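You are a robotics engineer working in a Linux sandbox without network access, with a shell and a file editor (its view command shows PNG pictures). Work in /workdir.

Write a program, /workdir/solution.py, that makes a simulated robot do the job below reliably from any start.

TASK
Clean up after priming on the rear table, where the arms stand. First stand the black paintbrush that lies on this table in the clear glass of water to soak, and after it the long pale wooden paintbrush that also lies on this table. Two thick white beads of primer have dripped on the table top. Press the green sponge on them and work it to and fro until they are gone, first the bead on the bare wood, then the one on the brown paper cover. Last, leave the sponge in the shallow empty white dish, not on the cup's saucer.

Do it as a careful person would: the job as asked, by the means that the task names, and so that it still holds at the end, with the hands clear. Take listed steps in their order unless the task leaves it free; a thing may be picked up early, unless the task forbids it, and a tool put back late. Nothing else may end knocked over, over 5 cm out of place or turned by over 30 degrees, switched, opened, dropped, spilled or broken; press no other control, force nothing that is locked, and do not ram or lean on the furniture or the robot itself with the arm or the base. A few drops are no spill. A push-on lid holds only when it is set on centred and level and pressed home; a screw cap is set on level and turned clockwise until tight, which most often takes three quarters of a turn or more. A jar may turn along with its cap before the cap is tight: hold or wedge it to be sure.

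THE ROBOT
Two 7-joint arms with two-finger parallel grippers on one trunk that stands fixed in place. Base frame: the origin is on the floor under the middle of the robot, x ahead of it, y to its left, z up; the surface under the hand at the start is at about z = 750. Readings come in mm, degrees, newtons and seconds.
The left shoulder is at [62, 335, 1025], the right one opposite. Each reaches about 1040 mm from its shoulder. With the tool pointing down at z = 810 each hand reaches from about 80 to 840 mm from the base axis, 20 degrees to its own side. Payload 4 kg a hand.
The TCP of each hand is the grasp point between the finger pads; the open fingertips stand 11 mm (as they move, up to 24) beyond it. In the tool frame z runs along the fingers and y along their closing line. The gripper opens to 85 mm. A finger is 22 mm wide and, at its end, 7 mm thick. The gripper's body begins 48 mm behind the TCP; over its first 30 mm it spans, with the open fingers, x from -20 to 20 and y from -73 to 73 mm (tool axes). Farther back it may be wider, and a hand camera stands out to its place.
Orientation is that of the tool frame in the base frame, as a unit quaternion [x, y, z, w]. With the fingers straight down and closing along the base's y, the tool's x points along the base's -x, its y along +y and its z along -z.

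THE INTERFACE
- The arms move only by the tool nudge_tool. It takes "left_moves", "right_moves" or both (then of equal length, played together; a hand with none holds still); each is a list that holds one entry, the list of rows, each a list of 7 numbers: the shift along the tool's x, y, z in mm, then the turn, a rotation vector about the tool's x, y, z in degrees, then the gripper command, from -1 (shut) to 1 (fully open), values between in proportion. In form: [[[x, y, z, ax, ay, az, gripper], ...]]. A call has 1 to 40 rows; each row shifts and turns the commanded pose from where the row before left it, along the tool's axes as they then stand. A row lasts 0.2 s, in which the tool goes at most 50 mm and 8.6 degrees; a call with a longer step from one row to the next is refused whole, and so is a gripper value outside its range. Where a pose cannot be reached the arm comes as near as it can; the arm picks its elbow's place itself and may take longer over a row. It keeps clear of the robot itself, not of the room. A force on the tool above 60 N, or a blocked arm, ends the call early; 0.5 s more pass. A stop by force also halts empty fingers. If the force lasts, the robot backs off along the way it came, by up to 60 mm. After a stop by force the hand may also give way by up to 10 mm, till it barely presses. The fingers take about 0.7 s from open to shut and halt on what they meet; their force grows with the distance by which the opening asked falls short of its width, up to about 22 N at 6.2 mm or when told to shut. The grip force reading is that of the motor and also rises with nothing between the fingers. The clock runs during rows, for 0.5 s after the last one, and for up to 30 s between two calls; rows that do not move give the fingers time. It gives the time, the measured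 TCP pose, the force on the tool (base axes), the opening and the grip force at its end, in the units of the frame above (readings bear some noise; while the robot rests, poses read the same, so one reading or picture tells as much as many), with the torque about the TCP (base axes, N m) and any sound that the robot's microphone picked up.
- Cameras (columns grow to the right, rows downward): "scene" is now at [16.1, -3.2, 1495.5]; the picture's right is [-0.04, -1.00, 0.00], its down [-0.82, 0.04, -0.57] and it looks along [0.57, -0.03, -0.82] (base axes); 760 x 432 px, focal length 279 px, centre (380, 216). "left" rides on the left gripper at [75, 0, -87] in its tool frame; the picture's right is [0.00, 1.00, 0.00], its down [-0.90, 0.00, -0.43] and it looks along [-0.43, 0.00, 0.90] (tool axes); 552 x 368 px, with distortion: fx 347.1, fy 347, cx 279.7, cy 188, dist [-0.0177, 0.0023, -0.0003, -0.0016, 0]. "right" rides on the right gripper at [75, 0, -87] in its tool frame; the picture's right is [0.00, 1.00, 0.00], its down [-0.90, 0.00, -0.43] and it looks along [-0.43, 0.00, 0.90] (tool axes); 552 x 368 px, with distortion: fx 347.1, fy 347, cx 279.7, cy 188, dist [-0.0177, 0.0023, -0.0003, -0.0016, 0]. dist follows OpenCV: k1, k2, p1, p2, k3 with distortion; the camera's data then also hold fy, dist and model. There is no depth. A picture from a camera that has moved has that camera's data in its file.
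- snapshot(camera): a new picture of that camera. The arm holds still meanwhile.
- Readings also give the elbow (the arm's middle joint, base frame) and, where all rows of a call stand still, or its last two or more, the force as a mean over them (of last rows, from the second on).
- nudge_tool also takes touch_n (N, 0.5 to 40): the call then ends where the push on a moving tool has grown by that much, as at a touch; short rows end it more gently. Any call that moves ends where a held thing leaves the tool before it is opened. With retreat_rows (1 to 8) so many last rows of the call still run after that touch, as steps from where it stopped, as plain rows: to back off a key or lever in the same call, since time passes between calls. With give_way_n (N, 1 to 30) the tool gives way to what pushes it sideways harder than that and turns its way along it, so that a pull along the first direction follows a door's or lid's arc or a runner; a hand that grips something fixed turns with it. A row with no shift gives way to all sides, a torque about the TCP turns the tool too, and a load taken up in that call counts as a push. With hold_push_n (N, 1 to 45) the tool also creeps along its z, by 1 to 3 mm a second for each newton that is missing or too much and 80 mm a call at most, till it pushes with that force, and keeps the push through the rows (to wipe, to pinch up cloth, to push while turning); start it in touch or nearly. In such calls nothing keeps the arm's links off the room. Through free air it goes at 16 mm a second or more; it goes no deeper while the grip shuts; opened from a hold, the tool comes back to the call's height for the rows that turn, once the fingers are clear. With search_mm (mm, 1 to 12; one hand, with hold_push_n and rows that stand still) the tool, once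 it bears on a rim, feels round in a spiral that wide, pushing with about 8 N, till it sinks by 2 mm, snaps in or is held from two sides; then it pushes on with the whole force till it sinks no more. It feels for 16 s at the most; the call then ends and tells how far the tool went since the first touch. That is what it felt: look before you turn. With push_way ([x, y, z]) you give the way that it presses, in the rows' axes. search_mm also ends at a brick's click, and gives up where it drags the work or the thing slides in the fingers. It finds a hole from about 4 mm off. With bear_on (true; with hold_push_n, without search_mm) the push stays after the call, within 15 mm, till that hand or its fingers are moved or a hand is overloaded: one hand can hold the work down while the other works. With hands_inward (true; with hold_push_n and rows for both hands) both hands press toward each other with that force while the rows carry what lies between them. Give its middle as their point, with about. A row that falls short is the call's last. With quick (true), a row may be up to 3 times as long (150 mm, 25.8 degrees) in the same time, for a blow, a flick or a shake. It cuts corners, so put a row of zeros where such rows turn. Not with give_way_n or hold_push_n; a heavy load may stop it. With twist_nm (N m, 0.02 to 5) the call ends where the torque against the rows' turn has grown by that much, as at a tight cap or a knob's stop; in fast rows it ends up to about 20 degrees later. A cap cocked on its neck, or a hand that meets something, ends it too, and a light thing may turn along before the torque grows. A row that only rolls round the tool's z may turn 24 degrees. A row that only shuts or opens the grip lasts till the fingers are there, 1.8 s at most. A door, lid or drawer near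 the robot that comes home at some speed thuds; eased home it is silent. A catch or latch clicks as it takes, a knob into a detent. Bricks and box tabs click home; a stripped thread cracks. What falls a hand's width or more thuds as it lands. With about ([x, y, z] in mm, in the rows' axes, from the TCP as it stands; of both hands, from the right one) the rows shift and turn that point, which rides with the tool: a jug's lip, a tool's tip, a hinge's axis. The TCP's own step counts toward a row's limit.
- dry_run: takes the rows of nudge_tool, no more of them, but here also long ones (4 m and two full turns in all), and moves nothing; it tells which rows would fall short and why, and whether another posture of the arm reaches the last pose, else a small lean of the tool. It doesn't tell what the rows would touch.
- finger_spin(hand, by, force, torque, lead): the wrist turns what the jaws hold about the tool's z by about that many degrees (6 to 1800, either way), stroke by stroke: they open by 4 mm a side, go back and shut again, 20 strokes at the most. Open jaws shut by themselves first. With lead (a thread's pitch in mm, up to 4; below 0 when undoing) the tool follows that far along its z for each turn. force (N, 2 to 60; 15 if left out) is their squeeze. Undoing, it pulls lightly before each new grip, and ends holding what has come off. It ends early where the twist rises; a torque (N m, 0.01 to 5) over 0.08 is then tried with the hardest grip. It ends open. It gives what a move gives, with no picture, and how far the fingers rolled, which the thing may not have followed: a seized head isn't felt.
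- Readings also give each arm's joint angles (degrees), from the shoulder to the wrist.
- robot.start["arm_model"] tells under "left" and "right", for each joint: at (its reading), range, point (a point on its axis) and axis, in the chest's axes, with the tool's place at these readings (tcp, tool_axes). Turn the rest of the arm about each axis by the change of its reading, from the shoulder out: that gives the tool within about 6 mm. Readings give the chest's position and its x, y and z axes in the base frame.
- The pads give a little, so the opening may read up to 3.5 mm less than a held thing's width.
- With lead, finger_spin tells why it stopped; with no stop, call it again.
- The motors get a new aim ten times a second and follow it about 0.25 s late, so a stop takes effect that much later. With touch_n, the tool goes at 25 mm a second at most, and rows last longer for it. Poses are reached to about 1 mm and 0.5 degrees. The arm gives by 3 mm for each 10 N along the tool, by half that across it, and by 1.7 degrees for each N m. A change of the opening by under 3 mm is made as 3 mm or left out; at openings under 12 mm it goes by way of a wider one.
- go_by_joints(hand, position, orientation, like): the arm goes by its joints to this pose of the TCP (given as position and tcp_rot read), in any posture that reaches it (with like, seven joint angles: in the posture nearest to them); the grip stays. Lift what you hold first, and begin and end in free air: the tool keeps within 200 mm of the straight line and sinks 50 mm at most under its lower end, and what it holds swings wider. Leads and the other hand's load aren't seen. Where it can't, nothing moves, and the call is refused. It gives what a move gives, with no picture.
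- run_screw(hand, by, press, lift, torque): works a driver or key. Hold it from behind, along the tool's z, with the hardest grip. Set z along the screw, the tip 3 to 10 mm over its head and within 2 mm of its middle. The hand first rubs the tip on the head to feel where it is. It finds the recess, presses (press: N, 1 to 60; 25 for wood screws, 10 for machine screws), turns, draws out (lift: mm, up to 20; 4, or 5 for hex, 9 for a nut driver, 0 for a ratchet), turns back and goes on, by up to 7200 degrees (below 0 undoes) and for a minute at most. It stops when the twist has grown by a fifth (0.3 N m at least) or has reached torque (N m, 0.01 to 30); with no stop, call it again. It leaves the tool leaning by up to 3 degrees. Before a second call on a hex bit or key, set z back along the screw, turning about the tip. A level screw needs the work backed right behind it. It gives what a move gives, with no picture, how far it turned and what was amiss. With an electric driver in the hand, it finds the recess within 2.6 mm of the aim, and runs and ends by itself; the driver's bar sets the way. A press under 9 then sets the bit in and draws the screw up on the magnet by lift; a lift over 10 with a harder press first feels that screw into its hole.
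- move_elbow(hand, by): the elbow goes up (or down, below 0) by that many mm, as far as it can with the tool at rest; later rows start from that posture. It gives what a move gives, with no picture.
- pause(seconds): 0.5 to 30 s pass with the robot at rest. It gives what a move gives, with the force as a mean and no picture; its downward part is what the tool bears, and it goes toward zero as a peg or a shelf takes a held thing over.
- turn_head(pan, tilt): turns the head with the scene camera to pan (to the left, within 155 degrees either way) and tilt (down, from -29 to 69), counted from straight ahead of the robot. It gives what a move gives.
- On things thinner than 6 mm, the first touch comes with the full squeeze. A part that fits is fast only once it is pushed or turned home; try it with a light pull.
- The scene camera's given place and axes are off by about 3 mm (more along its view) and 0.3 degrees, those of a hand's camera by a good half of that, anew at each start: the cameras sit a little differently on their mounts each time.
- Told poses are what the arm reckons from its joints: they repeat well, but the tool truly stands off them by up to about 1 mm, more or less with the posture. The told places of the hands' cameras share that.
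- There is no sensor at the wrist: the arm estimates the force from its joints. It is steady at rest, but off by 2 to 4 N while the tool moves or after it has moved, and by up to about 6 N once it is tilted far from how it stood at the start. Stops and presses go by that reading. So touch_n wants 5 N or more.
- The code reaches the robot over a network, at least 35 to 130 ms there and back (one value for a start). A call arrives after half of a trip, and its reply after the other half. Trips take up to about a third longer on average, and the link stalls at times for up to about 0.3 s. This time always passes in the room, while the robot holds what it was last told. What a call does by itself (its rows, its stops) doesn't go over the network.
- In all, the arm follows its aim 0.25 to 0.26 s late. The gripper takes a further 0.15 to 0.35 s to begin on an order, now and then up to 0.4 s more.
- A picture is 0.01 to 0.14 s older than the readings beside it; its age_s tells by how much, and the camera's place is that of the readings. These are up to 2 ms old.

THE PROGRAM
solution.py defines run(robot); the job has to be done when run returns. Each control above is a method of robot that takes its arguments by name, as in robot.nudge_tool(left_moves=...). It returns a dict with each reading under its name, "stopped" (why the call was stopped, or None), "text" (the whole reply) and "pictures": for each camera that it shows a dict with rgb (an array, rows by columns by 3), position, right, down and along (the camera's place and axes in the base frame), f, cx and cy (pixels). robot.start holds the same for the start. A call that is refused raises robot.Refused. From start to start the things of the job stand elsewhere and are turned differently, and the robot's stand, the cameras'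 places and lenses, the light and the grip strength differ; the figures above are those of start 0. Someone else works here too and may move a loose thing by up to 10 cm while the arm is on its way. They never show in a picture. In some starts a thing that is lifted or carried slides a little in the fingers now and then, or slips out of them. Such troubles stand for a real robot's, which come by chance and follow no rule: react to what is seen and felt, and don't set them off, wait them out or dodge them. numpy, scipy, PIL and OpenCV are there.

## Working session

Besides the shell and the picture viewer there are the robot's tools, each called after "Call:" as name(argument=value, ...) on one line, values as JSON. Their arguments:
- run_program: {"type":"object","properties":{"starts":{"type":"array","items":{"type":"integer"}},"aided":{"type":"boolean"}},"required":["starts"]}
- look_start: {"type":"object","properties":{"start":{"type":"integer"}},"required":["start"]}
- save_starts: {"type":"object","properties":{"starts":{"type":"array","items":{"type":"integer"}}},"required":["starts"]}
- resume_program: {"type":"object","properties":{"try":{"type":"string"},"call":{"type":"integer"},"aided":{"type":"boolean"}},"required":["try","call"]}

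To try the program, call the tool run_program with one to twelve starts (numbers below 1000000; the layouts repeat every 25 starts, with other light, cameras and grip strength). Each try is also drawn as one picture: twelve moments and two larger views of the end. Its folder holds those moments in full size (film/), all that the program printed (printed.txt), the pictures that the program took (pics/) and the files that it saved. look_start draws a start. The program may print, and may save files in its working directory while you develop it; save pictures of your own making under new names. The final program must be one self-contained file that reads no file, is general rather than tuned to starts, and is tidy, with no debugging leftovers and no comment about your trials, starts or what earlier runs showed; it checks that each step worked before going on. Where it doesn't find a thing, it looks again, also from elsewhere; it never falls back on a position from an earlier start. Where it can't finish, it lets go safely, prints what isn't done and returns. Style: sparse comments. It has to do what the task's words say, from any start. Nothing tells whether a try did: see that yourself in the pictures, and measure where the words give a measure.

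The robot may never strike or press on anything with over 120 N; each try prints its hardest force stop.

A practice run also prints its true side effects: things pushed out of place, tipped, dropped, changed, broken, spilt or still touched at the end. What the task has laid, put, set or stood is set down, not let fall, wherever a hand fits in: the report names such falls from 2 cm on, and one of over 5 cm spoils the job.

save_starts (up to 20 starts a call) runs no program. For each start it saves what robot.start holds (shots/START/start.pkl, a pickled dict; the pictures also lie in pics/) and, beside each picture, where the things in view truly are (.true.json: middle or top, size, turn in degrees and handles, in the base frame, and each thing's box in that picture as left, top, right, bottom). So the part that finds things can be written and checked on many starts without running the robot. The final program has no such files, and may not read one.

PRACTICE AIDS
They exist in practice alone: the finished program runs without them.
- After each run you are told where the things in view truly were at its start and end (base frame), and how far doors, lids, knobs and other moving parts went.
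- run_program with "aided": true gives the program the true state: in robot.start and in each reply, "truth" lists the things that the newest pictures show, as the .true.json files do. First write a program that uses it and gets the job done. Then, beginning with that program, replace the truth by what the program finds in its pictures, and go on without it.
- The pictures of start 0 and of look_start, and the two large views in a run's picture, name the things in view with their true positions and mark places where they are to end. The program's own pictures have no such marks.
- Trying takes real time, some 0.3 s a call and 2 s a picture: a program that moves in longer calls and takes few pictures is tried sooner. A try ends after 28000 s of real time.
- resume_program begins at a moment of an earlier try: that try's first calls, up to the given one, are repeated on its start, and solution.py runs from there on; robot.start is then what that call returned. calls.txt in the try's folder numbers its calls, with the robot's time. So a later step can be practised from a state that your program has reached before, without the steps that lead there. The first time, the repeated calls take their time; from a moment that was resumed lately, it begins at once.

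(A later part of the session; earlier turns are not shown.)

View /workdir/view/a.png

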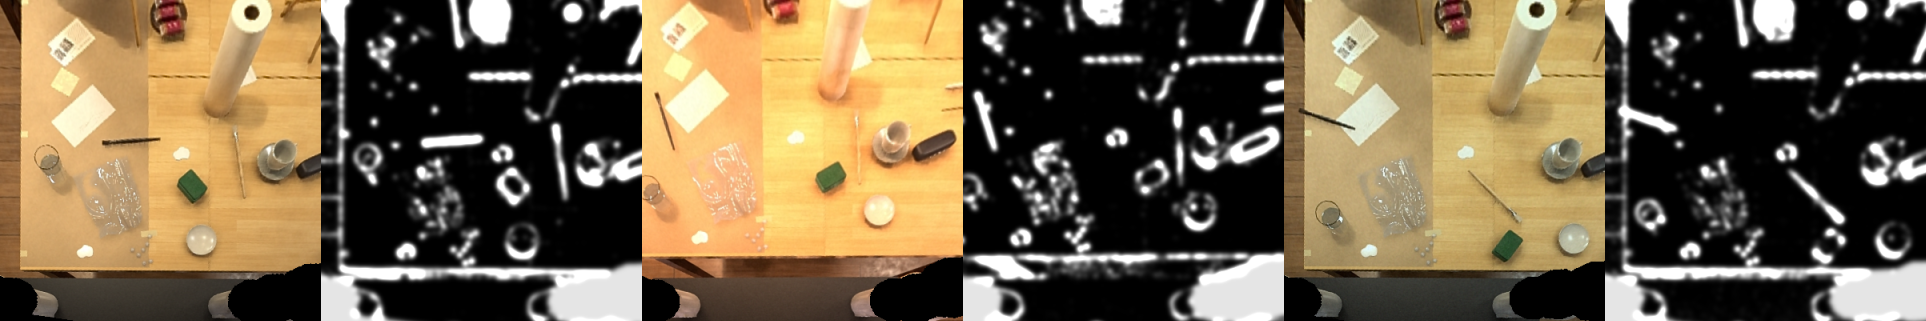

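```bash
cd /workdir; ls -la . dev runs; cat dev/a_head.py dev/b_kin.py dev/c_view.py
```

```text
.:
total 88
drwxr-xr-x  8 agent agent  4096 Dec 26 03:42 .
drwxr-xr-x 22 root  root   4096 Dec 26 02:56 ..
-rw-r--r--  1 agent agent  1118 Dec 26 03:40 data.py
drwxr-xr-x  2 agent agent  4096 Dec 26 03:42 dev
-rw-r--r--  1 agent agent  1036 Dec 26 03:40 env.py
-rw-r--r--  1 agent agent  2529 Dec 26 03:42 evalp.py
-rw-r--r--  1 agent agent   786 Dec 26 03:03 mont.py
drwxr-xr-x  2 agent agent  4096 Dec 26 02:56 pics
drwxr-xr-x  8 agent agent  4096 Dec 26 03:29 runs
drwxr-xr-x 17 agent agent  4096 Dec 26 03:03 shots
-rw-r--r--  1 agent agent 34770 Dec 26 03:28 solution.py
drwxr-xr-x  3 agent agent  4096 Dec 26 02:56 start0
-rw-r--r--  1 agent agent   524 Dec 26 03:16 tags.py
drwxr-xr-x  2 agent agent  4096 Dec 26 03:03 view

dev:
total 72
drwxr-xr-x 2 agent agent  4096 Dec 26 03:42 .
drwxr-xr-x 8 agent agent  4096 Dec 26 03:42 ..
-rw-r--r-- 1 agent agent  1855 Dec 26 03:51 a_head.py
-rw-r--r-- 1 agent agent  6417 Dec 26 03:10 b_kin.py
-rw-r--r-- 1 agent agent 12939 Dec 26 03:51 c_find.py
-rw-r--r-- 1 agent agent  2973 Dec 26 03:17 c_view.py
-rw-r--r-- 1 agent agent 10479 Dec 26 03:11 d_body.py
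-rw-r--r-- 1 agent agent  4166 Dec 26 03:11 e_plan.py
-rw-r--r-- 1 agent agent  7474 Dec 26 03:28 x_aided.py
-rw-r--r-- 1 agent agent  1448 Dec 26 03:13 x_log.py

runs:
total 32
drwxr-xr-x 8 agent agent 4096 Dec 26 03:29 .
drwxr-xr-x 8 agent agent 4096 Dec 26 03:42 ..
drwxr-xr-x 4 agent agent 4096 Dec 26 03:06 002_start0
drwxr-xr-x 4 agent agent 4096 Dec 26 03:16 003_start0
drwxr-xr-x 4 agent agent 4096 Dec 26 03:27 004_start5
drwxr-xr-x 4 agent agent 4096 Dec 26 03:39 005_start11
drwxr-xr-x 4 agent agent 4096 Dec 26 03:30 005_start4
drwxr-xr-x 4 agent agent 4096 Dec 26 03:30 005_start8
"""Stand two paintbrushes in the water glass, wipe up two beads of primer, leave the sponge in the dish."""
from collections import namedtuple
from itertools import product

import cv2
import numpy as np
from scipy.optimize import minimize
from scipy.spatial.transform import Rotation

HANDS = ("left", "right")
OTHER = {"left": "right", "right": "left"}
SIDE = {"left": 1.0, "right": -1.0}
UP = np.array([0.0, 0.0, 1.0])

# Lengths are in mm, angles in degrees.
TABLE = 750.0
GLASS_RIM, GLASS_FLOOR, GLASS_RADIUS = TABLE + 92, TABLE + 9, 38.5
SPONGE_SIZE = np.array([88.0, 60.0, 31.0])
DISH_RIM, DISH_RADIUS = TABLE + 15, 55.0
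ROLL_TOP, ROLL_RADIUS = TABLE + 225, 55.0
CAMERA_AT = np.array([75.0, 0.0, -87.0])
CAMERA_ALONG = np.array([-0.43, 0.0, 0.903])


class Trouble(Exception):
    """A step did not work."""


def unit(v):
    v = np.asarray(v, float)
    return v / np.maximum(np.linalg.norm(v, axis=-1, keepdims=True), 1e-9)


def heading(degrees):
    a = np.radians(degrees)
    return np.stack([np.cos(a), np.sin(a), np.zeros_like(a)], -1)


def turned(axis, degrees):
    v = np.asarray(axis, float) * np.radians(degrees)[..., None]
    return Rotation.from_rotvec(v.reshape(-1, 3)).as_matrix().reshape(v.shape + (3,))


def rotvec(R):
    return Rotation.from_matrix(R.reshape(-1, 3, 3)).as_rotvec().reshape(R.shape[:-1])


def flip(R):
    return np.swapaxes(R, -1, -2)


def apply(R, v):
    return (R @ np.asarray(v, float)[..., None])[..., 0]


def frame(x, z):
    x, z = np.broadcast_arrays(x, unit(z))
    y = unit(np.cross(z, x))
    return np.stack([np.cross(y, z), y, z], -1)


def at_height(p, z):
    return np.array([p[0], p[1], z], float)


def grid(*values):
    return np.array(list(product(*values)), float).T


def finger_reach(opening):
    return np.interp(opening, [17, 30, 43, 60, 85], [24.2, 23.6, 22.1, 18.9, 11.0])


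# ---------------------------------------------------------------- arm model and paths

def hand_balls(opening):
    """Balls (x, y, z, radius) that cover the hand, in the tool frame; the first four are the finger pads."""
    w, tip = opening / 2, finger_reach(opening)
    pads = [(0, s * (w + 3), z, 11) for z in (tip - 11, tip - 28) for s in (1, -1)]
    links = [(0, s * y, z, 20) for y, z in ((w + 12, tip - 50), (34 + 0.45 * w, -64)) for s in (1, -1)]
    body = [(0, 0, -72, 30), (0, 0, -105, 42), (0, 0, -150, 46), (0, 0, -205, 46), (0, 0, -260, 48)]
    cameras = [(78, 0, -98, 27), (52, 0, -125, 24), (52, 25, -165, 30), (52, -25, -165, 30)]
    return np.array(pads + links + body + cameras, float)


def rod(a, b, radius, spacing=14.0):
    n = int(np.linalg.norm(np.subtract(b, a)) / spacing) + 2
    return np.column_stack([np.linspace(a, b, n), np.full(n, radius)])


class Arm:
    """Kinematics of one arm, for many postures at once."""

    def __init__(self, start, hand):
        model = start["arm_model"][hand]
        axes, origin = np.array(start["chest axes"]), np.array(start["chest position"])
        self.side = SIDE[hand]
        self.at = np.array(model["at"])
        self.low, self.high = np.array(model["range"]).T
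        self.points = np.array(model["point"]) @ axes + origin
        self.axes = unit(np.array(model["axis"]) @ axes)
        self.tcp = np.array(model["tcp"]) @ axes + origin
        x, _, z = np.array(model["tool_axes"]) @ axes
        self.rot = frame(x, z)
        self.cross = np.array([np.cross(np.eye(3), w) for w in self.axes])
        self.shoulder = self.points[1]
        self.wrist_back = np.linalg.norm(self.points[5] - self.tcp)

    def forward(self, q):
        turn = np.radians(q - self.at)
        R = np.broadcast_to(np.eye(3), q.shape[:-1] + (3, 3))
        t = np.zeros(q.shape[:-1] + (3,))
        points, axes = [], []
        for i, K in enumerate(self.cross):
            points.append(R @ self.points[i] + t)
            axes.append(R @ self.axes[i])
            a = turn[..., i, None, None]
            R = R @ (np.eye(3) + np.sin(a) * K + (1 - np.cos(a)) * (K @ K))
            t = points[-1] - R @ self.points[i]
        return R @ self.tcp + t, R @ self.rot, np.stack(points, -2), np.stack(axes, -2)

    def solve(self, q, p, R, steps):
        """Damped least squares from q; spare motion lifts the elbow and eases joints off their ends."""
        for step in range(steps + 1):
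            tcp, rot, points, axes = self.forward(q)
            error = np.concatenate([(p - tcp) / 300, 0.5 * np.cross(flip(rot), flip(R)).sum(-2)], -1)
            if step == steps:
                return q, 300 * np.linalg.norm(error, axis=-1)
            J = flip(np.concatenate([np.cross(axes, tcp[:, None] - points) / 300, axes], -1))
            wish = np.zeros_like(q)
            if step == 0:
                wish[:, :3] = np.cross(axes[:, :3], points[:, 3:4] - points[:, :3]) @ [0, self.side * 4e-4, 1e-3]
                wish += 0.01 * (np.clip(self.low + 25 - q, 0, None) - np.clip(q - self.high + 25, 0, None))
            rest = (error - apply(J, wish))[..., None]
            move = wish + (flip(J) @ np.linalg.solve(J @ flip(J) + 1e-3 * np.eye(6), rest))[..., 0]
            move /= np.maximum(1, np.abs(move).max(-1, keepdims=True) / 0.35)
            q = np.clip(q + np.degrees(move), self.low + 3, self.high - 3)

    def track(self, q, P, R):
        """Postures along paths (path, step, ...), and each path's worst miss."""
        q = np.broadcast_to(q, (len(P), 7))
        postures, worst = [], np.zeros(len(P))
        for k in range(P.shape[1]):
            q, miss = self.solve(q, P[:, k], R[:, k], 4)
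            postures.append(q)
            worst = np.maximum(worst, miss)
        return np.stack(postures, 1), worst

    def stretch(self, p, R):
        return np.linalg.norm(p - self.wrist_back * R[..., 2] - self.shoulder, axis=-1)

    def strain(self, Q):
        """Cost of postures near a joint's end, and of much joint travel."""
        room = np.minimum(Q - self.low, self.high - Q).min(1)
        tight = np.clip(1 - room / [30, 20, 30, 18, 35, 18, 40], 0, None)
        return 4 * (tight ** 2).sum(-1) + np.abs(np.diff(Q, axis=1)).sum((1, 2)) / 400

    def balls(self, q, opening):
        """Centres and radii of balls that cover the hand and the arm."""
        tcp, rot, points, _ = self.forward(q)
        hand = hand_balls(opening)
        share = np.linspace(0, 1, 6)[:, None]
        links = [points[..., a:a + 1, :] * (1 - share) + points[..., b:b + 1, :] * share for a, b in ((3, 5), (1, 3))]
        centres = np.concatenate([tcp[..., None, :] + hand[:, :3] @ flip(rot)] + links, -2)
        return centres, np.concatenate([hand[:, 3], np.full(6, 52.0), np.full(6, 58.0)])


def sweep(p0, R0, p1, R1, steps, long_way=False, arch=0.0):
    """Poses after (p0, R0) up to (p1, R1): the tool's z swings the short way and the tool rolls either way round."""
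    p0, p1 = np.broadcast_arrays(np.atleast_2d(p0), np.atleast_2d(p1))
    R0, R1 = np.broadcast_to(R0, p0.shape + (3,)), np.broadcast_to(R1, p0.shape + (3,))
    z0, z1 = R0[..., 2], R1[..., 2]
    axis = unit(np.cross(z0, z1))
    swing = np.degrees(np.arccos(np.clip((z0 * z1).sum(-1), -1, 1)))
    left = flip(turned(axis, swing) @ R0) @ R1
    roll = np.degrees(np.arctan2(left[:, 1, 0], left[:, 0, 0]))
    roll = np.where(long_way, roll - np.copysign(360, roll), roll)
    t = np.arange(1, steps + 1) / steps
    P = p0[:, None] + t[:, None] * (p1 - p0)[:, None]
    P[..., 2] += np.reshape(arch, (-1, 1)) * np.sin(np.pi * t) ** 0.7
    return P, turned(axis[:, None], swing[:, None] * t) @ R0[:, None] @ turned(UP, roll[:, None] * t)


def joined(*legs):
    return tuple(np.concatenate(part, 1) for part in zip(*legs))


def gap_to_balls(centres, radii, balls):
    """Least gap between the last axis of given balls and other balls (x, y, z, radius)."""
    gap = np.full(centres.shape[:-1], 1e3)
    for ball in balls:
        gap = np.minimum(gap, np.linalg.norm(centres - ball[:3], axis=-1) - ball[3])
    return (gap - radii).min(-1)


def gap_to_post(centres, radii, middle, radius, top):
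    out = np.linalg.norm(centres[..., :2] - middle[:2], axis=-1) - radius
    over = centres[..., 2] - top
    gap = np.hypot(np.maximum(out, 0), np.maximum(over, 0)) + np.minimum(np.maximum(out, over), 0)
    return (gap - radii).min(-1)


# ---------------------------------------------------------------- pictures

class View:
    """One picture, with the robot's own parts masked out."""

    def __init__(self, picture, balls=(), opening=None):
        self.eye = np.array(picture["position"], float)
        self.axes = np.array([picture["right"], picture["down"], picture["along"]], float)
        self.f = np.array([picture["f"], picture.get("fy", picture["f"])])
        self.centre = np.array([picture["cx"], picture["cy"]]) - 0.5
        self.dist = picture.get("dist", np.zeros(5))
        self.image = np.log(picture["rgb"].astype(np.float32) + 8)
        seen = np.ones(self.image.shape[:2], np.uint8)
        for ball in balls:
            depth = (ball[:3] - self.eye) @ self.axes[2]
            if depth > ball[3] + 10:
                sight = unit(ball[:3] - self.eye)
                ring = heading(np.arange(0, 360, 30)) @ frame(self.axes[0] + 0.1 * self.axes[1], sight).T
                cv2.fillConvexPoly(seen, self.project(ball[:3] + ball[3] * ring).astype(np.int32), 0)
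        if opening is not None:
            w, tip = opening / 2 - 2, finger_reach(opening) + 3
            tool = frame(-self.axes[1], self.axes[2]) @ frame([1, 0, 0], CAMERA_ALONG).T
            for s in (1, -1):
                parts = [((w, w + 11), (tip, tip - 42)), ((w, w + 20), (tip - 22, tip - 48)),
                         ((w, w + 42), (tip - 44, -50)), ((0, 75), (-46, -60))]
                for y, z in parts:
                    corners = self.eye + (grid((-14, 14), s * np.array(y), z).T - CAMERA_AT) @ tool.T
                    cv2.fillConvexPoly(seen, cv2.convexHull(self.project(corners).astype(np.int32)), 0)
        self.image[seen == 0] = np.nan

    def project(self, points):
        local = (points - self.eye) @ self.axes.T
        x, y = np.moveaxis(np.clip(local[..., :2] / np.maximum(local[..., 2:], 1), -3, 3), -1, 0)
        k1, k2, p1, p2, _ = self.dist
        r2 = x * x + y * y
        gain = 1 + k1 * r2 + k2 * r2 * r2
        bent = [x * gain + 2 * p1 * x * y + p2 * (r2 + 2 * x * x), y * gain + 2 * p2 * x * y + p1 * (r2 + 2 * y * y)]
        return np.stack(bent, -1) * self.f + self.centre

    def grain(self, point):
        """Size of a pixel at that point."""
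        return (point - self.eye) @ self.axes[2] / self.f[0]

    def sample(self, points):
        """Log colours at points (..., n, 3); nan where they are not seen."""
        pixels = self.project(points).astype(np.float32).reshape(-1, points.shape[-2], 2)
        colours = cv2.remap(self.image, pixels, None, cv2.INTER_LINEAR, borderValue=(np.nan,) * 3)
        return colours.reshape(points.shape)

    def plan(self, middle, half, step):
        """Points of a level square around middle, and their colours."""
        ticks = np.arange(-half, half + step / 2, step)
        points = middle + np.stack(np.meshgrid(ticks, ticks, [0], indexing="ij"), -1)[:, :, 0]
        return points, self.sample(points)
```

```bash
cd /workdir; cat dev/c_find.py
```

```text
# ---------------------------------------------------------------- finding things

Brush = namedtuple("Brush", "name length outline dark")
BLACK = Brush("black brush", 217.0, ([0, 25, 45, 58, 95, 217], [7.8, 7.8, 4.7, 4.7, 5.5, 3.3]), True)
PALE = Brush("pale brush", 272.0, ([0, 28, 42, 64, 110, 272], [8.7, 8.3, 5.0, 5.2, 6.6, 3.6]), False)
Find = namedtuple("Find", "score at axis")


def brightness(colours):
    return colours.mean(-1)


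def whiteness(colours):
    return colours[..., 2] - (colours[..., 0] + colours[..., 1]) / 2


def surround(values, size):
    """Running median, with the unseen parts filled in."""
    middle = np.nanmedian(values) if np.isfinite(values).any() else 0.0
    coded = np.clip((np.nan_to_num(values, nan=middle) - middle) * 80 + 128, 0, 255).astype(np.uint8)
    return (cv2.medianBlur(coded, int(size) | 1) - 128.0) / 80 + middle


def peaks(values, spacing, count):
    values = np.nan_to_num(values, nan=-9).astype(np.float32)
    top = np.argwhere((values >= cv2.dilate(values, np.ones((spacing, spacing)))) & (values > 0))
    return top[np.argsort(-values[tuple(top.T)])[:count]]


def in_reach(points):
    return (np.hypot(points[..., 0] - 60, np.abs(points[..., 1]) - 330) < 930) & (points[..., 0] > 140)


def climb(score, start, spans, rounds=4):
    """Best values of a few parameters, on grids that close in."""
    best, spans = np.array(start, float), np.array(spans, float)
    for _ in range(rounds):
        trials = best + grid(*[np.linspace(-span, span, 7) for span in spans]).T
        scores = score(*trials.T)
        best, spans = trials[np.argmax(scores)], spans / 2.2
    return scores.max(), best


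def brush_score(view, brush, tip, axis, lying=True, first=2.0, unseen=0.25):
    """How well brushes with these tips and axes fit the picture, up to 1."""
    tip, axis = np.broadcast_arrays(np.atleast_2d(tip), np.atleast_2d(axis))
    along = np.concatenate([np.arange(first, brush.length - 12, 6), brush.length + np.array([-8, -3, 3, 8]), [-3, -8]])
    spine = tip[:, None] + along[:, None] * axis[:, None]
    across = unit(np.cross(axis[:, None], spine - view.eye))
    half = np.interp(along, *brush.outline)
    blur = np.clip(1.1 * view.grain(spine), 1.4, 3.5)
    inner, outer = np.maximum(half - blur, 0), half + blur
    if lying and not brush.dark:
        inner, outer = np.where(along > 64, 0.3 * half, 0.8 * inner), np.where(along > 64, half + 0.5 * blur, outer + 1)

    def sides(offset):
        return np.stack([view.sample(spine + sign * offset[..., None] * across) for sign in (1, -1)])

    on, off = sides(inner), sides(outer)
    weight = np.ones(len(along))
    if brush.dark:
        fit = np.tanh(brightness(off - on) / (0.8 if lying else 0.4))
    elif lying:
        too_white = np.clip((whiteness(on - sides(outer + 9)).max(0) - 0.14) / 0.12, 0, 1)
        handle = np.tanh(brightness(on - off) / 0.12) - too_white
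        fit = np.where(along > 64, handle, np.tanh(whiteness(on - off) / 0.22))
        weight[along < 64] = 2.2
    else:
        edge = np.linalg.norm(on - off, axis=-1) - np.linalg.norm(sides(outer + 2 * blur) - off, axis=-1)
        fit = np.tanh(np.maximum(edge, 0) / 0.15) * (brightness(on - off).max(0) > -0.9)
    fit = np.nan_to_num(np.maximum(0.75 * fit.min(0) + 0.25 * fit.max(0), -0.2), nan=unseen)
    beyond = (along < 0) | (along > brush.length)
    weight[beyond] *= -1
    weight[-2:] *= first < 10
    return np.where(beyond, np.maximum(fit, 0), fit) @ weight / weight[~beyond].sum()


def fit_lying(view, brush, tip, axis, spans, unseen=0.25):
    """The best fit of a lying brush within spans (along, across, turn) of a guess."""
    middle = at_height(tip + axis * brush.length / 2, TABLE + 5.5)
    across = np.cross(UP, axis)

    def pose(ahead, aside, turn):
        new = apply(turned(UP, turn), axis)
        return middle + ahead[..., None] * axis + aside[..., None] * across - new * brush.length / 2, new

    score, best = climb(lambda *values: brush_score(view, brush, *pose(*values), unseen=unseen), [0, 0, 0], spans)
    return Find(score, *(v[0] for v in pose(*best[:, None])))


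def fit_held(view, brush, tip, axis, pinch, hinge):
    """A brush in the fingers: it may have slid along itself or across the pads, or turned about their closing line."""
    def pose(slide, shift, turn):
        R = turned(hinge, turn)
        moved = tip - pinch + slide[:, None] * axis + shift[:, None] * np.cross(hinge, axis)
        return pinch + apply(R, moved), apply(R, axis)

    def score(*values):
        return brush_score(view, brush, *pose(*values), lying=False, first=20 if brush.dark else 66)

    kept, best = climb(score, [0, 0, 0], (4, 3, 1.5), 3)
    trials = grid(np.arange(-36, 37, 6), np.arange(-8, 9, 2), np.arange(-36, 37, 1.0))
    moved, other = climb(score, trials[:, np.argmax(score(*trials))], (5, 2, 1), 3)
    if moved > max(kept + 0.05, 0.4):
        kept, best = moved, other
    return Find(kept, *(v[0] for v in pose(*best[:, None])))


def fit_standing(view, brush, glass):
    """A brush that leans on the rim of the glass with its tip on the bottom."""
    def pose(azimuth, aside, foot):
        out, across = heading(azimuth), heading(azimuth + 90)
        tip = at_height(glass, GLASS_FLOOR + 1) - foot[:, None] * out + aside[:, None] * across
        lip = np.sqrt(31 ** 2 - np.minimum(np.abs(aside), 30) ** 2)
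        return tip, unit((foot + lip)[:, None] * out + (GLASS_RIM - GLASS_FLOOR) * UP)

    def score(*values):
        return brush_score(view, brush, *pose(*values), lying=False, first=90)

    trials = grid(np.arange(0, 360, 3), np.arange(-18, 19, 3), (12, 20, 28))
    best, values = climb(score, trials[:, np.argmax(score(*trials))], (3, 3, 4), 3)
    return Find(best, *(v[0] for v in pose(*values[:, None])))


def find_brushes(view, brush, middle, half):
    points, colours = view.plan(at_height(middle, TABLE + 5.5), half, 2.0)
    cue = -brightness(colours) if brush.dark else whiteness(colours)
    cue = np.nan_to_num(cue - surround(cue, 21))
    cue = cv2.GaussianBlur(cue, (0, 0), 2) - 0.8 * np.maximum(cv2.GaussianBlur(cue, (0, 0), 9), 0)
    seeds = points[tuple(peaks(np.where(in_reach(points), cue, 0), 15, 60).T)]
    if not len(seeds):
        return []
    axes = heading(np.arange(0, 360, 2.0))
    scores = np.array([brush_score(view, brush, seed - 35 * axes, axes, unseen=0) for seed in seeds])
    finds = []
    for i in np.argsort(-scores.max(1))[:6]:
        axis = axes[np.argmax(scores[i])]
        rough = fit_lying(view, brush, seeds[i] - 35 * axis, axis, (20, 6, 3))
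        ahead, way = grid(np.arange(-120, 121, 4), (1, -1))
        turns = way[:, None] * rough.axis
        tips = rough.at + (brush.length / 2 + ahead[:, None]) * rough.axis - turns * brush.length / 2
        k = np.argmax(brush_score(view, brush, tips, turns))
        finds.append(fit_lying(view, brush, tips[k], turns[k], (6, 2, 1.5)))
    return finds


def find_rings(view, middle, half, radius, width, cue, count=3):
    """Circles of this radius about which cue(inside, on, outside) holds all round."""
    def scan(middle, half, step):
        pad = int((radius + 3 * width) / step) + 2
        points, colours = view.plan(middle, (int(half / step) + pad) * step, step)
        n = len(points) - 2 * pad
        total, seen = np.zeros((2, n, n))
        for way in heading(np.arange(0, 360, 10.0))[:, :2]:
            corners = [pad + np.round(way * r / step).astype(int) for r in (radius - width, radius, radius + width)]
            value = cue(*(colours[i:i + n, j:j + n] for i, j in corners))
            total += np.nan_to_num(np.clip(value, -0.3, 1))
            seen += np.isfinite(value)
        return points[pad:-pad, pad:-pad], total / (0.5 * np.maximum(seen, 18) + 18)

    points, score = scan(middle, half, 1.7)
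    finds = []
    for i, j in peaks(np.where(in_reach(points), score, 0), 21, count):
        near, fine = scan(points[i, j], 7, 0.5)
        share = np.maximum(fine - 0.93 * fine.max(), 0) + 1e-9
        finds.append(Find(fine.max(), np.average(near.reshape(-1, 3), 0, share.ravel()), None))
    return finds


def find_glasses(view, middle, half):
    def dark_rim(inside, on, outside):
        return np.tanh(np.minimum(brightness(inside - on), brightness(outside - on)) / 0.25)
    return find_rings(view, at_height(middle, GLASS_RIM - 1), half, GLASS_RADIUS, 4.0, dark_rim)


def find_dishes(view, middle, half):
    def white_edge(inside, _, outside):
        return np.tanh(whiteness(inside - outside) / 0.4)
    return find_rings(view, at_height(middle, DISH_RIM), half, DISH_RADIUS, 3.5, white_edge)


def find_rolls(view, middle, half):
    def white_top(core, paper, outside):
        return np.tanh(np.minimum(brightness(paper - core) / 0.6, (paper - outside)[..., 2] / 0.2))
    return find_rings(view, at_height(middle, ROLL_TOP), half, 36.0, 25.0, white_top)


def blobs(mask, points, least, most):
    step = points[1, 0, 0] - points[0, 0, 0]
    mask = cv2.morphologyEx(mask.astype(np.uint8), cv2.MORPH_OPEN, np.ones((3, 3)))
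    count, labels, stats, _ = cv2.connectedComponentsWithStats(mask)
    for i in range(1, count):
        if least < stats[i, 4] * step ** 2 < most and in_reach(points[labels == i].mean(0)):
            yield labels == i, stats[i, 4] * step ** 2


def ring_round(mask, inner, outer):
    distance = cv2.distanceTransform((~mask).astype(np.uint8), cv2.DIST_L2, 3)
    return (distance > inner) & (distance <= outer)


def find_sponges(view, middle, half, base=TABLE):
    """Green boxes; the outline seen is that of the top face together with the bottom face."""
    top = base + SPONGE_SIZE[2]
    points, colours = view.plan(at_height(middle, top), half, 1.0)
    green = colours[..., 1] - colours[..., 0] > 0.1
    ways, finds = heading(np.arange(0, 360, 10.0)), []
    shrink = (view.eye[2] - top) / (view.eye[2] - base - 2)
    for mask, area in blobs(green, points, 2200, 14000):
        extent = (points[mask] @ ways.T).max(0) + 0.5
        centre = points[mask].mean(0)

        def fit(x, y, turn):
            length, width = np.abs(heading(turn) @ ways.T), np.abs(heading(turn + 90) @ ways.T)
            face = np.stack([x, y], -1) @ ways[:, :2].T + 7
            face += (SPONGE_SIZE[0] / 2 - 7) * length + (SPONGE_SIZE[1] / 2 - 7) * width
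            foot = ways @ view.eye * (1 - shrink) + shrink * face
            return -np.abs(np.maximum(face, foot) - extent).mean(-1)

        misfit, (x, y, turn) = max((climb(fit, [*centre[:2], turn], (18, 18, 30), 6) for turn in (0, 60, 120)),
                                   key=lambda result: result[0])
        whole = np.isfinite(colours[ring_round(mask, 0, 4), 0]).mean()
        finds.append(Find(whole ** 2 / (1 - misfit / 4), np.array([x, y, base]), heading(turn)))
    return finds


def find_beads(view, middle, half):
    points, colours = view.plan(at_height(middle, TABLE + 1), half, 1.5)
    white = whiteness(colours)
    blue = colours[..., 2]
    mask = (white - surround(white, 91) > 0.14) & (blue - surround(blue, 91) > 0.2)
    finds = []
    for blob, area in blobs(mask, points, 900, 3800):
        ring = ring_round(blob, 3, 9)
        contrast = np.nanmedian(white[blob]) - white[ring]
        lighter = np.median(blue[blob]) - blue[ring]
        spread, axes = np.linalg.eigh(np.cov(points[blob][:, :2].T))
        solid = area / (4 * np.pi * np.sqrt(spread.prod()))
        score = ((contrast > 0.12) & (lighter > 0.2)).mean() * min(1, solid / 0.93) ** 4
        score *= np.exp(-np.log(area / 1900) ** 2) * min(1, 1.7 * np.sqrt(spread[0] / spread[1]))
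        finds.append(Find(score, at_height(points[blob].mean(0), TABLE), at_height(axes[:, 1], 0)))
    return finds


def white_marks(view, middle):
    """Points of the table round middle, and which of them are whiter than the surface about them."""
    points, colours = view.plan(at_height(middle, TABLE), 110, 0.8)
    colours = cv2.GaussianBlur(colours, (0, 0), 1.0)
    white, blue = whiteness(colours), colours[..., 2]
    marks = (white - surround(white, 161) > 0.08) & (blue - surround(blue, 161) > -0.25)
    marks &= (white - surround(white, 41) > 0.07) & (blue - surround(blue, 41) > 0.1) | (white - surround(white, 161) > 0.2)
    return points, marks, np.isfinite(white)


def clutter(view, points):
    """Roughly, how much lies on the table at each point: 0 where it is bare, up to 1."""
    places, colours = view.plan(np.array([600, -100, TABLE]), 750, 3.0)
    busy = np.zeros(colours.shape[:2], np.float32)
    for cue, scale in ((whiteness(colours), 0.12), (brightness(colours), 0.3)):
        busy = np.maximum(busy, np.nan_to_num(np.abs(cue - surround(cue, 15)) / scale - 0.4, nan=0.3))
    busy = np.minimum(3 * cv2.GaussianBlur(np.minimum(busy, 1), (0, 0), 3), 1)
    index = np.clip(np.round((points - places[0, 0])[..., :2] / 3).astype(int), 0, len(busy) - 1)
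    return busy[index[..., 0], index[..., 1]]
```

```bash
cd /workdir; cat dev/d_body.py dev/e_plan.py
```

```text
# ---------------------------------------------------------------- moving

class Body:
    """The robot's arms, and what they have to keep clear of."""

    def __init__(self, robot):
        self.robot = robot
        self.now = robot.start
        self.arms = {hand: Arm(robot.start, hand) for hand in HANDS}
        self.opening = {hand: 85.0 for hand in HANDS}
        self.load = {hand: None for hand in HANDS}
        self.posts = {"mast": (np.zeros(2), 60.0, 1600.0)}
        self.rods = {}

    def pose(self, hand):
        return np.array(self.now[hand + "_position"]), Rotation.from_quat(self.now[hand + "_tcp_rot"]).as_matrix()

    def joints(self, hand):
        return np.array(self.now[hand + "_joint angles"])

    def width(self, hand):
        return self.now[hand + "_opening"]

    def balls(self, hand):
        centres, radii = self.arms[hand].balls(self.joints(hand), self.width(hand))
        return np.vstack([np.column_stack([centres, radii]), [*(self.arms[hand].shoulder - 90 * UP), 60]])

    def gap(self, centres, radii, skip=()):
        gaps = [gap_to_post(centres, radii, *post) for name, post in self.posts.items() if name not in skip]
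        gaps += [gap_to_balls(centres, radii, balls) for name, balls in self.rods.items() if name not in skip]
        return np.min(gaps, 0)

    def rate(self, hand, P, R, q=None, opening=None, load=None, low=None, near=None):
        """Cost of each path and its postures. In the steps marked low the fingers and the load may come down to the
        table, in those marked near the load may enter the glass. A load is balls in the tool frame, for each path."""
        arm = self.arms[hand]
        Q, miss = arm.track(self.joints(hand) if q is None else q, P, R)
        cost = np.where(miss < 1.5, arm.strain(Q), np.inf)
        live = np.flatnonzero(miss < 1.5)
        if not len(live):
            return cost, Q
        steps = np.arange(P.shape[1])
        low, near = np.isin(steps, steps[low or slice(0)]), np.isin(steps, steps[near or slice(0)])
        centres, radii = arm.balls(Q[live], self.width(hand) if opening is None else opening)
        height = centres[..., 2] - radii - TABLE
        other = self.balls(OTHER[hand])
        if self.load[OTHER[hand]] is not None:
            other = np.vstack([other, self.carried(OTHER[hand])[::3]])
        checks = [(self.gap(centres, radii), 4, 45),
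                  (gap_to_balls(centres, radii, other[::2]), 35, 90),
                  (height[..., 6:].min(-1), 32, 66),
                  (np.where(low, 1e3, height.min(-1)), 64, 85)]
        load = self.load[hand] if load is None else load
        if load is not None:
            load = np.broadcast_to(load, (len(P),) + load.shape[-2:])[live, None]
            centres, radii = P[live, :, None] + load[..., :3] @ flip(R[live]), load[..., 3]
            checks += [(np.where(near | low, 1e3, self.gap(centres, radii)), 8, 25),
                       (gap_to_balls(centres, radii, other[::2]), 35, 70),
                       (np.where(near | low, 1e3, (centres[..., 2] - radii).min(-1) - TABLE), 64, 85)]
        for gap, least, ample in checks:
            # A path may begin closer than is allowed, if it gets no worse.
            least = np.where(steps < len(steps) // 4, np.minimum(least, gap[:, :1] - 2), least)
            cost[live] += np.where((gap < least).any(1), np.inf, 3 * np.clip(1 - gap.min(1) / ample, 0, 1) ** 2)
        return cost, Q

    def carried(self, hand):
        p, R = self.pose(hand)
        return np.column_stack([p + self.load[hand][:, :3] @ R.T, self.load[hand][:, 3]])

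    def rows(self, hand, P, R):
        p, rot = self.pose(hand)
        P, R = np.vstack([p, P]), np.concatenate([rot[None], R])
        shifts = apply(flip(R[:-1]), np.diff(P, axis=0))
        turns = np.degrees(rotvec(flip(R[:-1]) @ R[1:]))
        return np.column_stack([shifts, turns, np.full(len(shifts), self.opening[hand] / 42.5 - 1)]).tolist()

    def reachable(self, hand, P, R):
        keep = np.unique(np.linspace(0, len(P) - 1, min(len(P), 40)).round().astype(int))
        try:
            reply = self.robot.dry_run(**{hand + "_moves": [self.rows(hand, P[keep], R[keep])]})
        except self.robot.Refused:
            return False
        return "short" not in reply["text"]

    def best(self, hand, cost, P, R, tries=12):
        """Index of the cheapest path that the robot agrees it can follow, or None."""
        for i in np.argsort(cost)[:tries]:
            if np.isfinite(cost[i]) and self.reachable(hand, P[i], R[i]):
                return i
        return None

    def send(self, hand, rows, **options):
        """Plays rows; tells whether they were stopped."""
        for part in np.array_split(np.array(rows, float), -(-len(rows) // 40)):
            self.now = self.robot.nudge_tool(**{hand + "_moves": [part.tolist()]}, **options)
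            if self.now["stopped"]:
                return True
        return False

    def follow(self, hand, P, R, pace=1.0, **options):
        """Goes through the poses, easing in and out; tells whether it was stopped."""
        p, rot = self.pose(hand)
        P, R = np.vstack([p, P]), np.concatenate([rot[None], R])
        turns = rotvec(flip(R[:-1]) @ R[1:])
        effort = np.maximum(np.linalg.norm(np.diff(P, axis=0), axis=1) / 44, np.linalg.norm(turns, axis=1) / 0.13)
        clock = np.concatenate([[0], np.cumsum(effort / pace + 1e-6)])
        n = int(clock[-1]) + 3
        speed = np.minimum(np.minimum(np.arange(1, n + 1), np.arange(n, 0, -1)), 2)
        t = np.cumsum(speed) / speed.sum() * clock[-1]
        k = np.clip(np.searchsorted(clock, t) - 1, 0, len(effort) - 1)
        share = ((t - clock[k]) / np.diff(clock)[k])[:, None]
        P, R = P[k] + share * (P[k + 1] - P[k]), R[k] @ Rotation.from_rotvec(share * turns[k]).as_matrix()
        return self.send(hand, self.rows(hand, P, R), **options)

    def go(self, hand, P, R, pace=1.0):
        """Follows a path through free air to its end."""
        if self.follow(hand, P, R, pace):
            raise Trouble(f"the {hand} arm was stopped: {self.now['stopped']}")
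        p, rot = self.pose(hand)
        if np.linalg.norm(p - P[-1]) > 12 or np.linalg.norm(rotvec(rot.T @ R[-1])) > 0.08:
            raise Trouble(f"the {hand} arm fell short of its goal")

    def move(self, hand, p, R=None, pace=1.0):
        self.go(hand, p[None], (self.pose(hand)[1] if R is None else R)[None], pace)

    def feel(self, hand, way, force=5.0, step=1.0):
        """Creeps along way until a touch; tells whether there was one."""
        n = max(1, round(np.linalg.norm(way) / step))
        p, R = self.pose(hand)
        P = p + np.arange(1, n + 1)[:, None] * way / n
        return self.send(hand, self.rows(hand, P, np.tile(R, (n, 1, 1))), touch_n=force)

    def fingers(self, hand, opening, rows=3):
        self.opening[hand] = opening
        self.send(hand, [[0, 0, 0, 0, 0, 0, opening / 42.5 - 1]] * rows)

    def paths_to(self, hand, p, R, steps=16, arches=(0, 90)):
        """Ways from the present pose to each goal, and the goal that each one leads to."""
        goal, long_way, arch = grid(range(len(p)), (0, 1), arches)
        goal = goal.astype(int)
        return goal, sweep(*self.pose(hand), p[goal], R[goal], steps, long_way > 0, arch), arch / 300

    def travel(self, hand, p, R, price=0.0, pace=1.0, arches=(0, 90)):
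        """Goes to the best of the goal poses and gives its index, or None if none can be reached."""
        goal, (P, RR), extra = self.paths_to(hand, p, R, arches=arches)
        cost = self.rate(hand, P, RR)[0] + extra + np.broadcast_to(price, len(p))[goal]
        i = self.best(hand, cost, P, RR)
        if i is None:
            return None
        self.go(hand, P[i], RR[i], pace)
        return goal[i]

    def park(self, hand):
        """Takes the hand out to its own side, high and clear of the head camera's view."""
        spot = np.array([270, 660 * SIDE[hand], 1160])
        p, R = self.pose(hand)
        if np.linalg.norm(p - spot) < 10:
            return
        R = frame(heading(SIDE[hand] * np.arange(-30, 151, 30)), -UP)
        price = np.abs(np.arange(-90, 91, 30)) / 90
        if self.travel(hand, np.tile(spot, (len(R), 1)), R, price, arches=(0, 90, 200)) is None:
            self.unwind(hand, spot, R[3])

    def unwind(self, hand, p, R):
        """Rises, then goes by the joints to a pose, in an ordinary posture."""
        here, rot = self.pose(hand)
        inward = unit(at_height(self.arms[hand].shoulder - here, 0))
        if here[2] < 1080:
            rise = 1080 - here[2]
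            self.follow(hand, (here + rise * (UP + 0.3 * inward))[None], rot[None])
        try:
            self.now = self.robot.go_by_joints(hand=hand, position=p.tolist(), like=[-60, 20, -10, 80, 5, 80, 0],
                                               orientation=Rotation.from_matrix(R).as_quat().tolist())
        except self.robot.Refused as refusal:
            raise Trouble(f"the {hand} arm found no way back: {refusal}") from None

    def aim(self, hand, target, distance, slants=(0, 12, 25, 38), price=None):
        """Brings the hand's camera to look at the target from about that far; tells whether it could."""
        slant, azimuth, roll, far = grid(slants, range(0, 360, 30), range(0, 360, 30), (1, 1.25))
        keep = (slant > 0) | (azimuth == 0)
        slant, azimuth, roll, far = slant[keep], azimuth[keep], roll[keep], far[keep]
        back = heading(azimuth) * np.sin(np.radians(slant))[:, None] + UP * np.cos(np.radians(slant))[:, None]
        sight = turned([0, 1, 0], np.array(7.0)) @ CAMERA_ALONG
        R = frame(heading(roll), -back) @ frame([1, 0, 0], sight).T
        eye = target + back * distance * far[:, None]
        p = eye - apply(R, CAMERA_AT)
        line = target + (eye - target)[:, None] * np.linspace(0.25, 1, 10)[:, None]
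        hidden = np.clip(1 - gap_to_balls(line, 0, self.balls(OTHER[hand])) / 50, 0, 2)
        cost = (slant / 35) ** 2 + 2 * (far - 1) + 3 * hidden + (0 if price is None else price(eye))
        cost += 0.4 * np.linalg.norm(rotvec(self.pose(hand)[1].T @ R), axis=1) + 2 * (1 + R[:, 2, 2])
        cost[self.arms[hand].stretch(p, R) > 715] = np.inf
        order = np.argsort(cost)[:np.isfinite(cost).sum()]
        for few in (order[:30], order[30:200]):
            if len(few) and self.travel(hand, p[few], R[few], cost[few]) is not None:
                return True
        return False


# ---------------------------------------------------------------- planning for the brushes

LIFT = 95.0


def brush_balls(brush, tip, axis):
    """Balls along a brush, from the tip of its bristles toward its handle."""
    along = np.linspace(7, brush.length - 4, 20)
    centres = tip[..., None, :] + along[:, None] * axis[..., None, :]
    radii = np.interp(along, *brush.outline) + 0.5
    return np.concatenate([centres, np.broadcast_to(radii[:, None], centres.shape[:-1] + (1,))], -1)


def brush_grasps(brush, tip, axis):
    """Tool poses that pinch a lying brush with the fingertips at the table, and a price for each."""
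    share, pitch, roll, way = grid((0.58, 0.66, 0.74), (-24, -12, 0, 12, 24), (-20, -15, -10, -5, 0, 5, 10, 15, 20),
                                   (1, -1))
    R = turned(axis, roll) @ turned(np.cross(UP, axis), pitch) @ frame(way[:, None] * axis, -UP)
    half = np.interp(share * brush.length, *brush.outline)
    spot = at_height(tip, TABLE) + (share * brush.length)[:, None] * axis + half[:, None] * UP
    corner = 11 * np.abs(R[:, 2, 0]) + (half + 7) * np.abs(R[:, 2, 1])
    back = finger_reach(0) + (half - corner) / R[:, 2, 2]
    price = (pitch / 14) ** 2 + (roll / 6) ** 2 + np.abs(roll) / 10 + (share - 0.58) * 5
    return spot - back[:, None] * R[..., 2], R, price


def brush_stands(body, brush, glass):
    """Ways to lean a brush in the glass: where its tip starts and ends, its axis, and a price for each."""
    azimuth, aside = grid(range(0, 360, 15), (0, -10, 10, -16, 16) if body.rods else (0,))
    out, across = heading(azimuth), heading(azimuth + 90)
    foot, lip = np.sqrt(21 ** 2 - aside ** 2), np.sqrt(28 ** 2 - aside ** 2)
    end = at_height(glass, GLASS_FLOOR + 4) - foot[:, None] * out + aside[:, None] * across
    depth = GLASS_RIM - end[0, 2]
    axis = unit((foot + lip)[:, None] * out + depth * UP)
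    begin = end + (foot[:, None] * out + depth * UP) * (depth + 32) / depth
    price = np.abs(aside) / 16
    for balls in body.rods.values():
        tips = begin[:, None] + np.linspace(0, 1, 9)[:, None] * (end - begin)[:, None]
        own = brush_balls(brush, tips, axis[:, None])
        price += np.clip(1 - gap_to_balls(own[..., :3], own[..., 3], balls).min(1) / 5, 0, None) * 1.5
    return begin, end, axis, price


def stand_paths(body, hand, brush, glass, shun, q, p, R, tip, axis, count):
    """Paths from the pose (p, R) into the glass for a brush held at tip and axis (tool frame), and their costs.
    Each has 18 steps to over the glass, 3 down into it and 2 to draw the hand back."""
    begin, end, lean, price = brush_stands(body, brush, glass)
    for spot in shun:
        price = price + 4 * np.clip(1 - np.linalg.norm((end + 200 * lean - spot)[:, :2], axis=1) / 230, 0, 1)
    stand, spin = grid(range(len(end)), range(-105, 106, 15))
    stand = stand.astype(int)
    goal = turned(lean[stand], spin) @ frame(-UP, lean[stand]) @ frame(UP, axis).T
    over, down = begin[stand] - apply(goal, tip), end[stand] - apply(goal, tip)
    arm = body.arms[hand]
    hand_at = hand_balls(45)
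    room = body.gap(down[:, None] + hand_at[:, :3] @ flip(goal), hand_at[:, 3])
    price = price[stand] + 1.2 * (spin / 90) ** 2
    rough = (price + 3 * np.clip(1 - room / 45, 0, 1) ** 2 + 0.4 * np.linalg.norm(rotvec(R.T @ goal), axis=1))
    stretch = np.array([arm.stretch(over, goal), arm.stretch(down, goal)])
    rough += np.clip(stretch.max(0) - 690, 0, None) / 30 + np.clip(380 - stretch.min(0), 0, None) / 60
    rough[(stretch.max(0) > 731) | (room < 5) | (goal[:, 2, 2] > 0.1)] = np.inf
    order = np.argsort(rough)[:min(count, np.isfinite(rough).sum())]
    if not len(order):
        return np.array([np.inf]), None, None
    i, long_way, arch = grid(order, (0, 1), (25, 110))
    i = i.astype(int)
    P, RR = joined(sweep(p, R, over[i], goal[i], 18, long_way > 0, arch),
                   sweep(over[i], goal[i], down[i], goal[i], 3),
                   sweep(down[i], goal[i], down[i] - 65 * goal[i, :, 2], goal[i], 2))
    cost, _ = body.rate(hand, P, RR, q, 35, brush_balls(brush, tip, axis), near=slice(18, None))
    return cost + price[i] + arch / 300, P, RR
```

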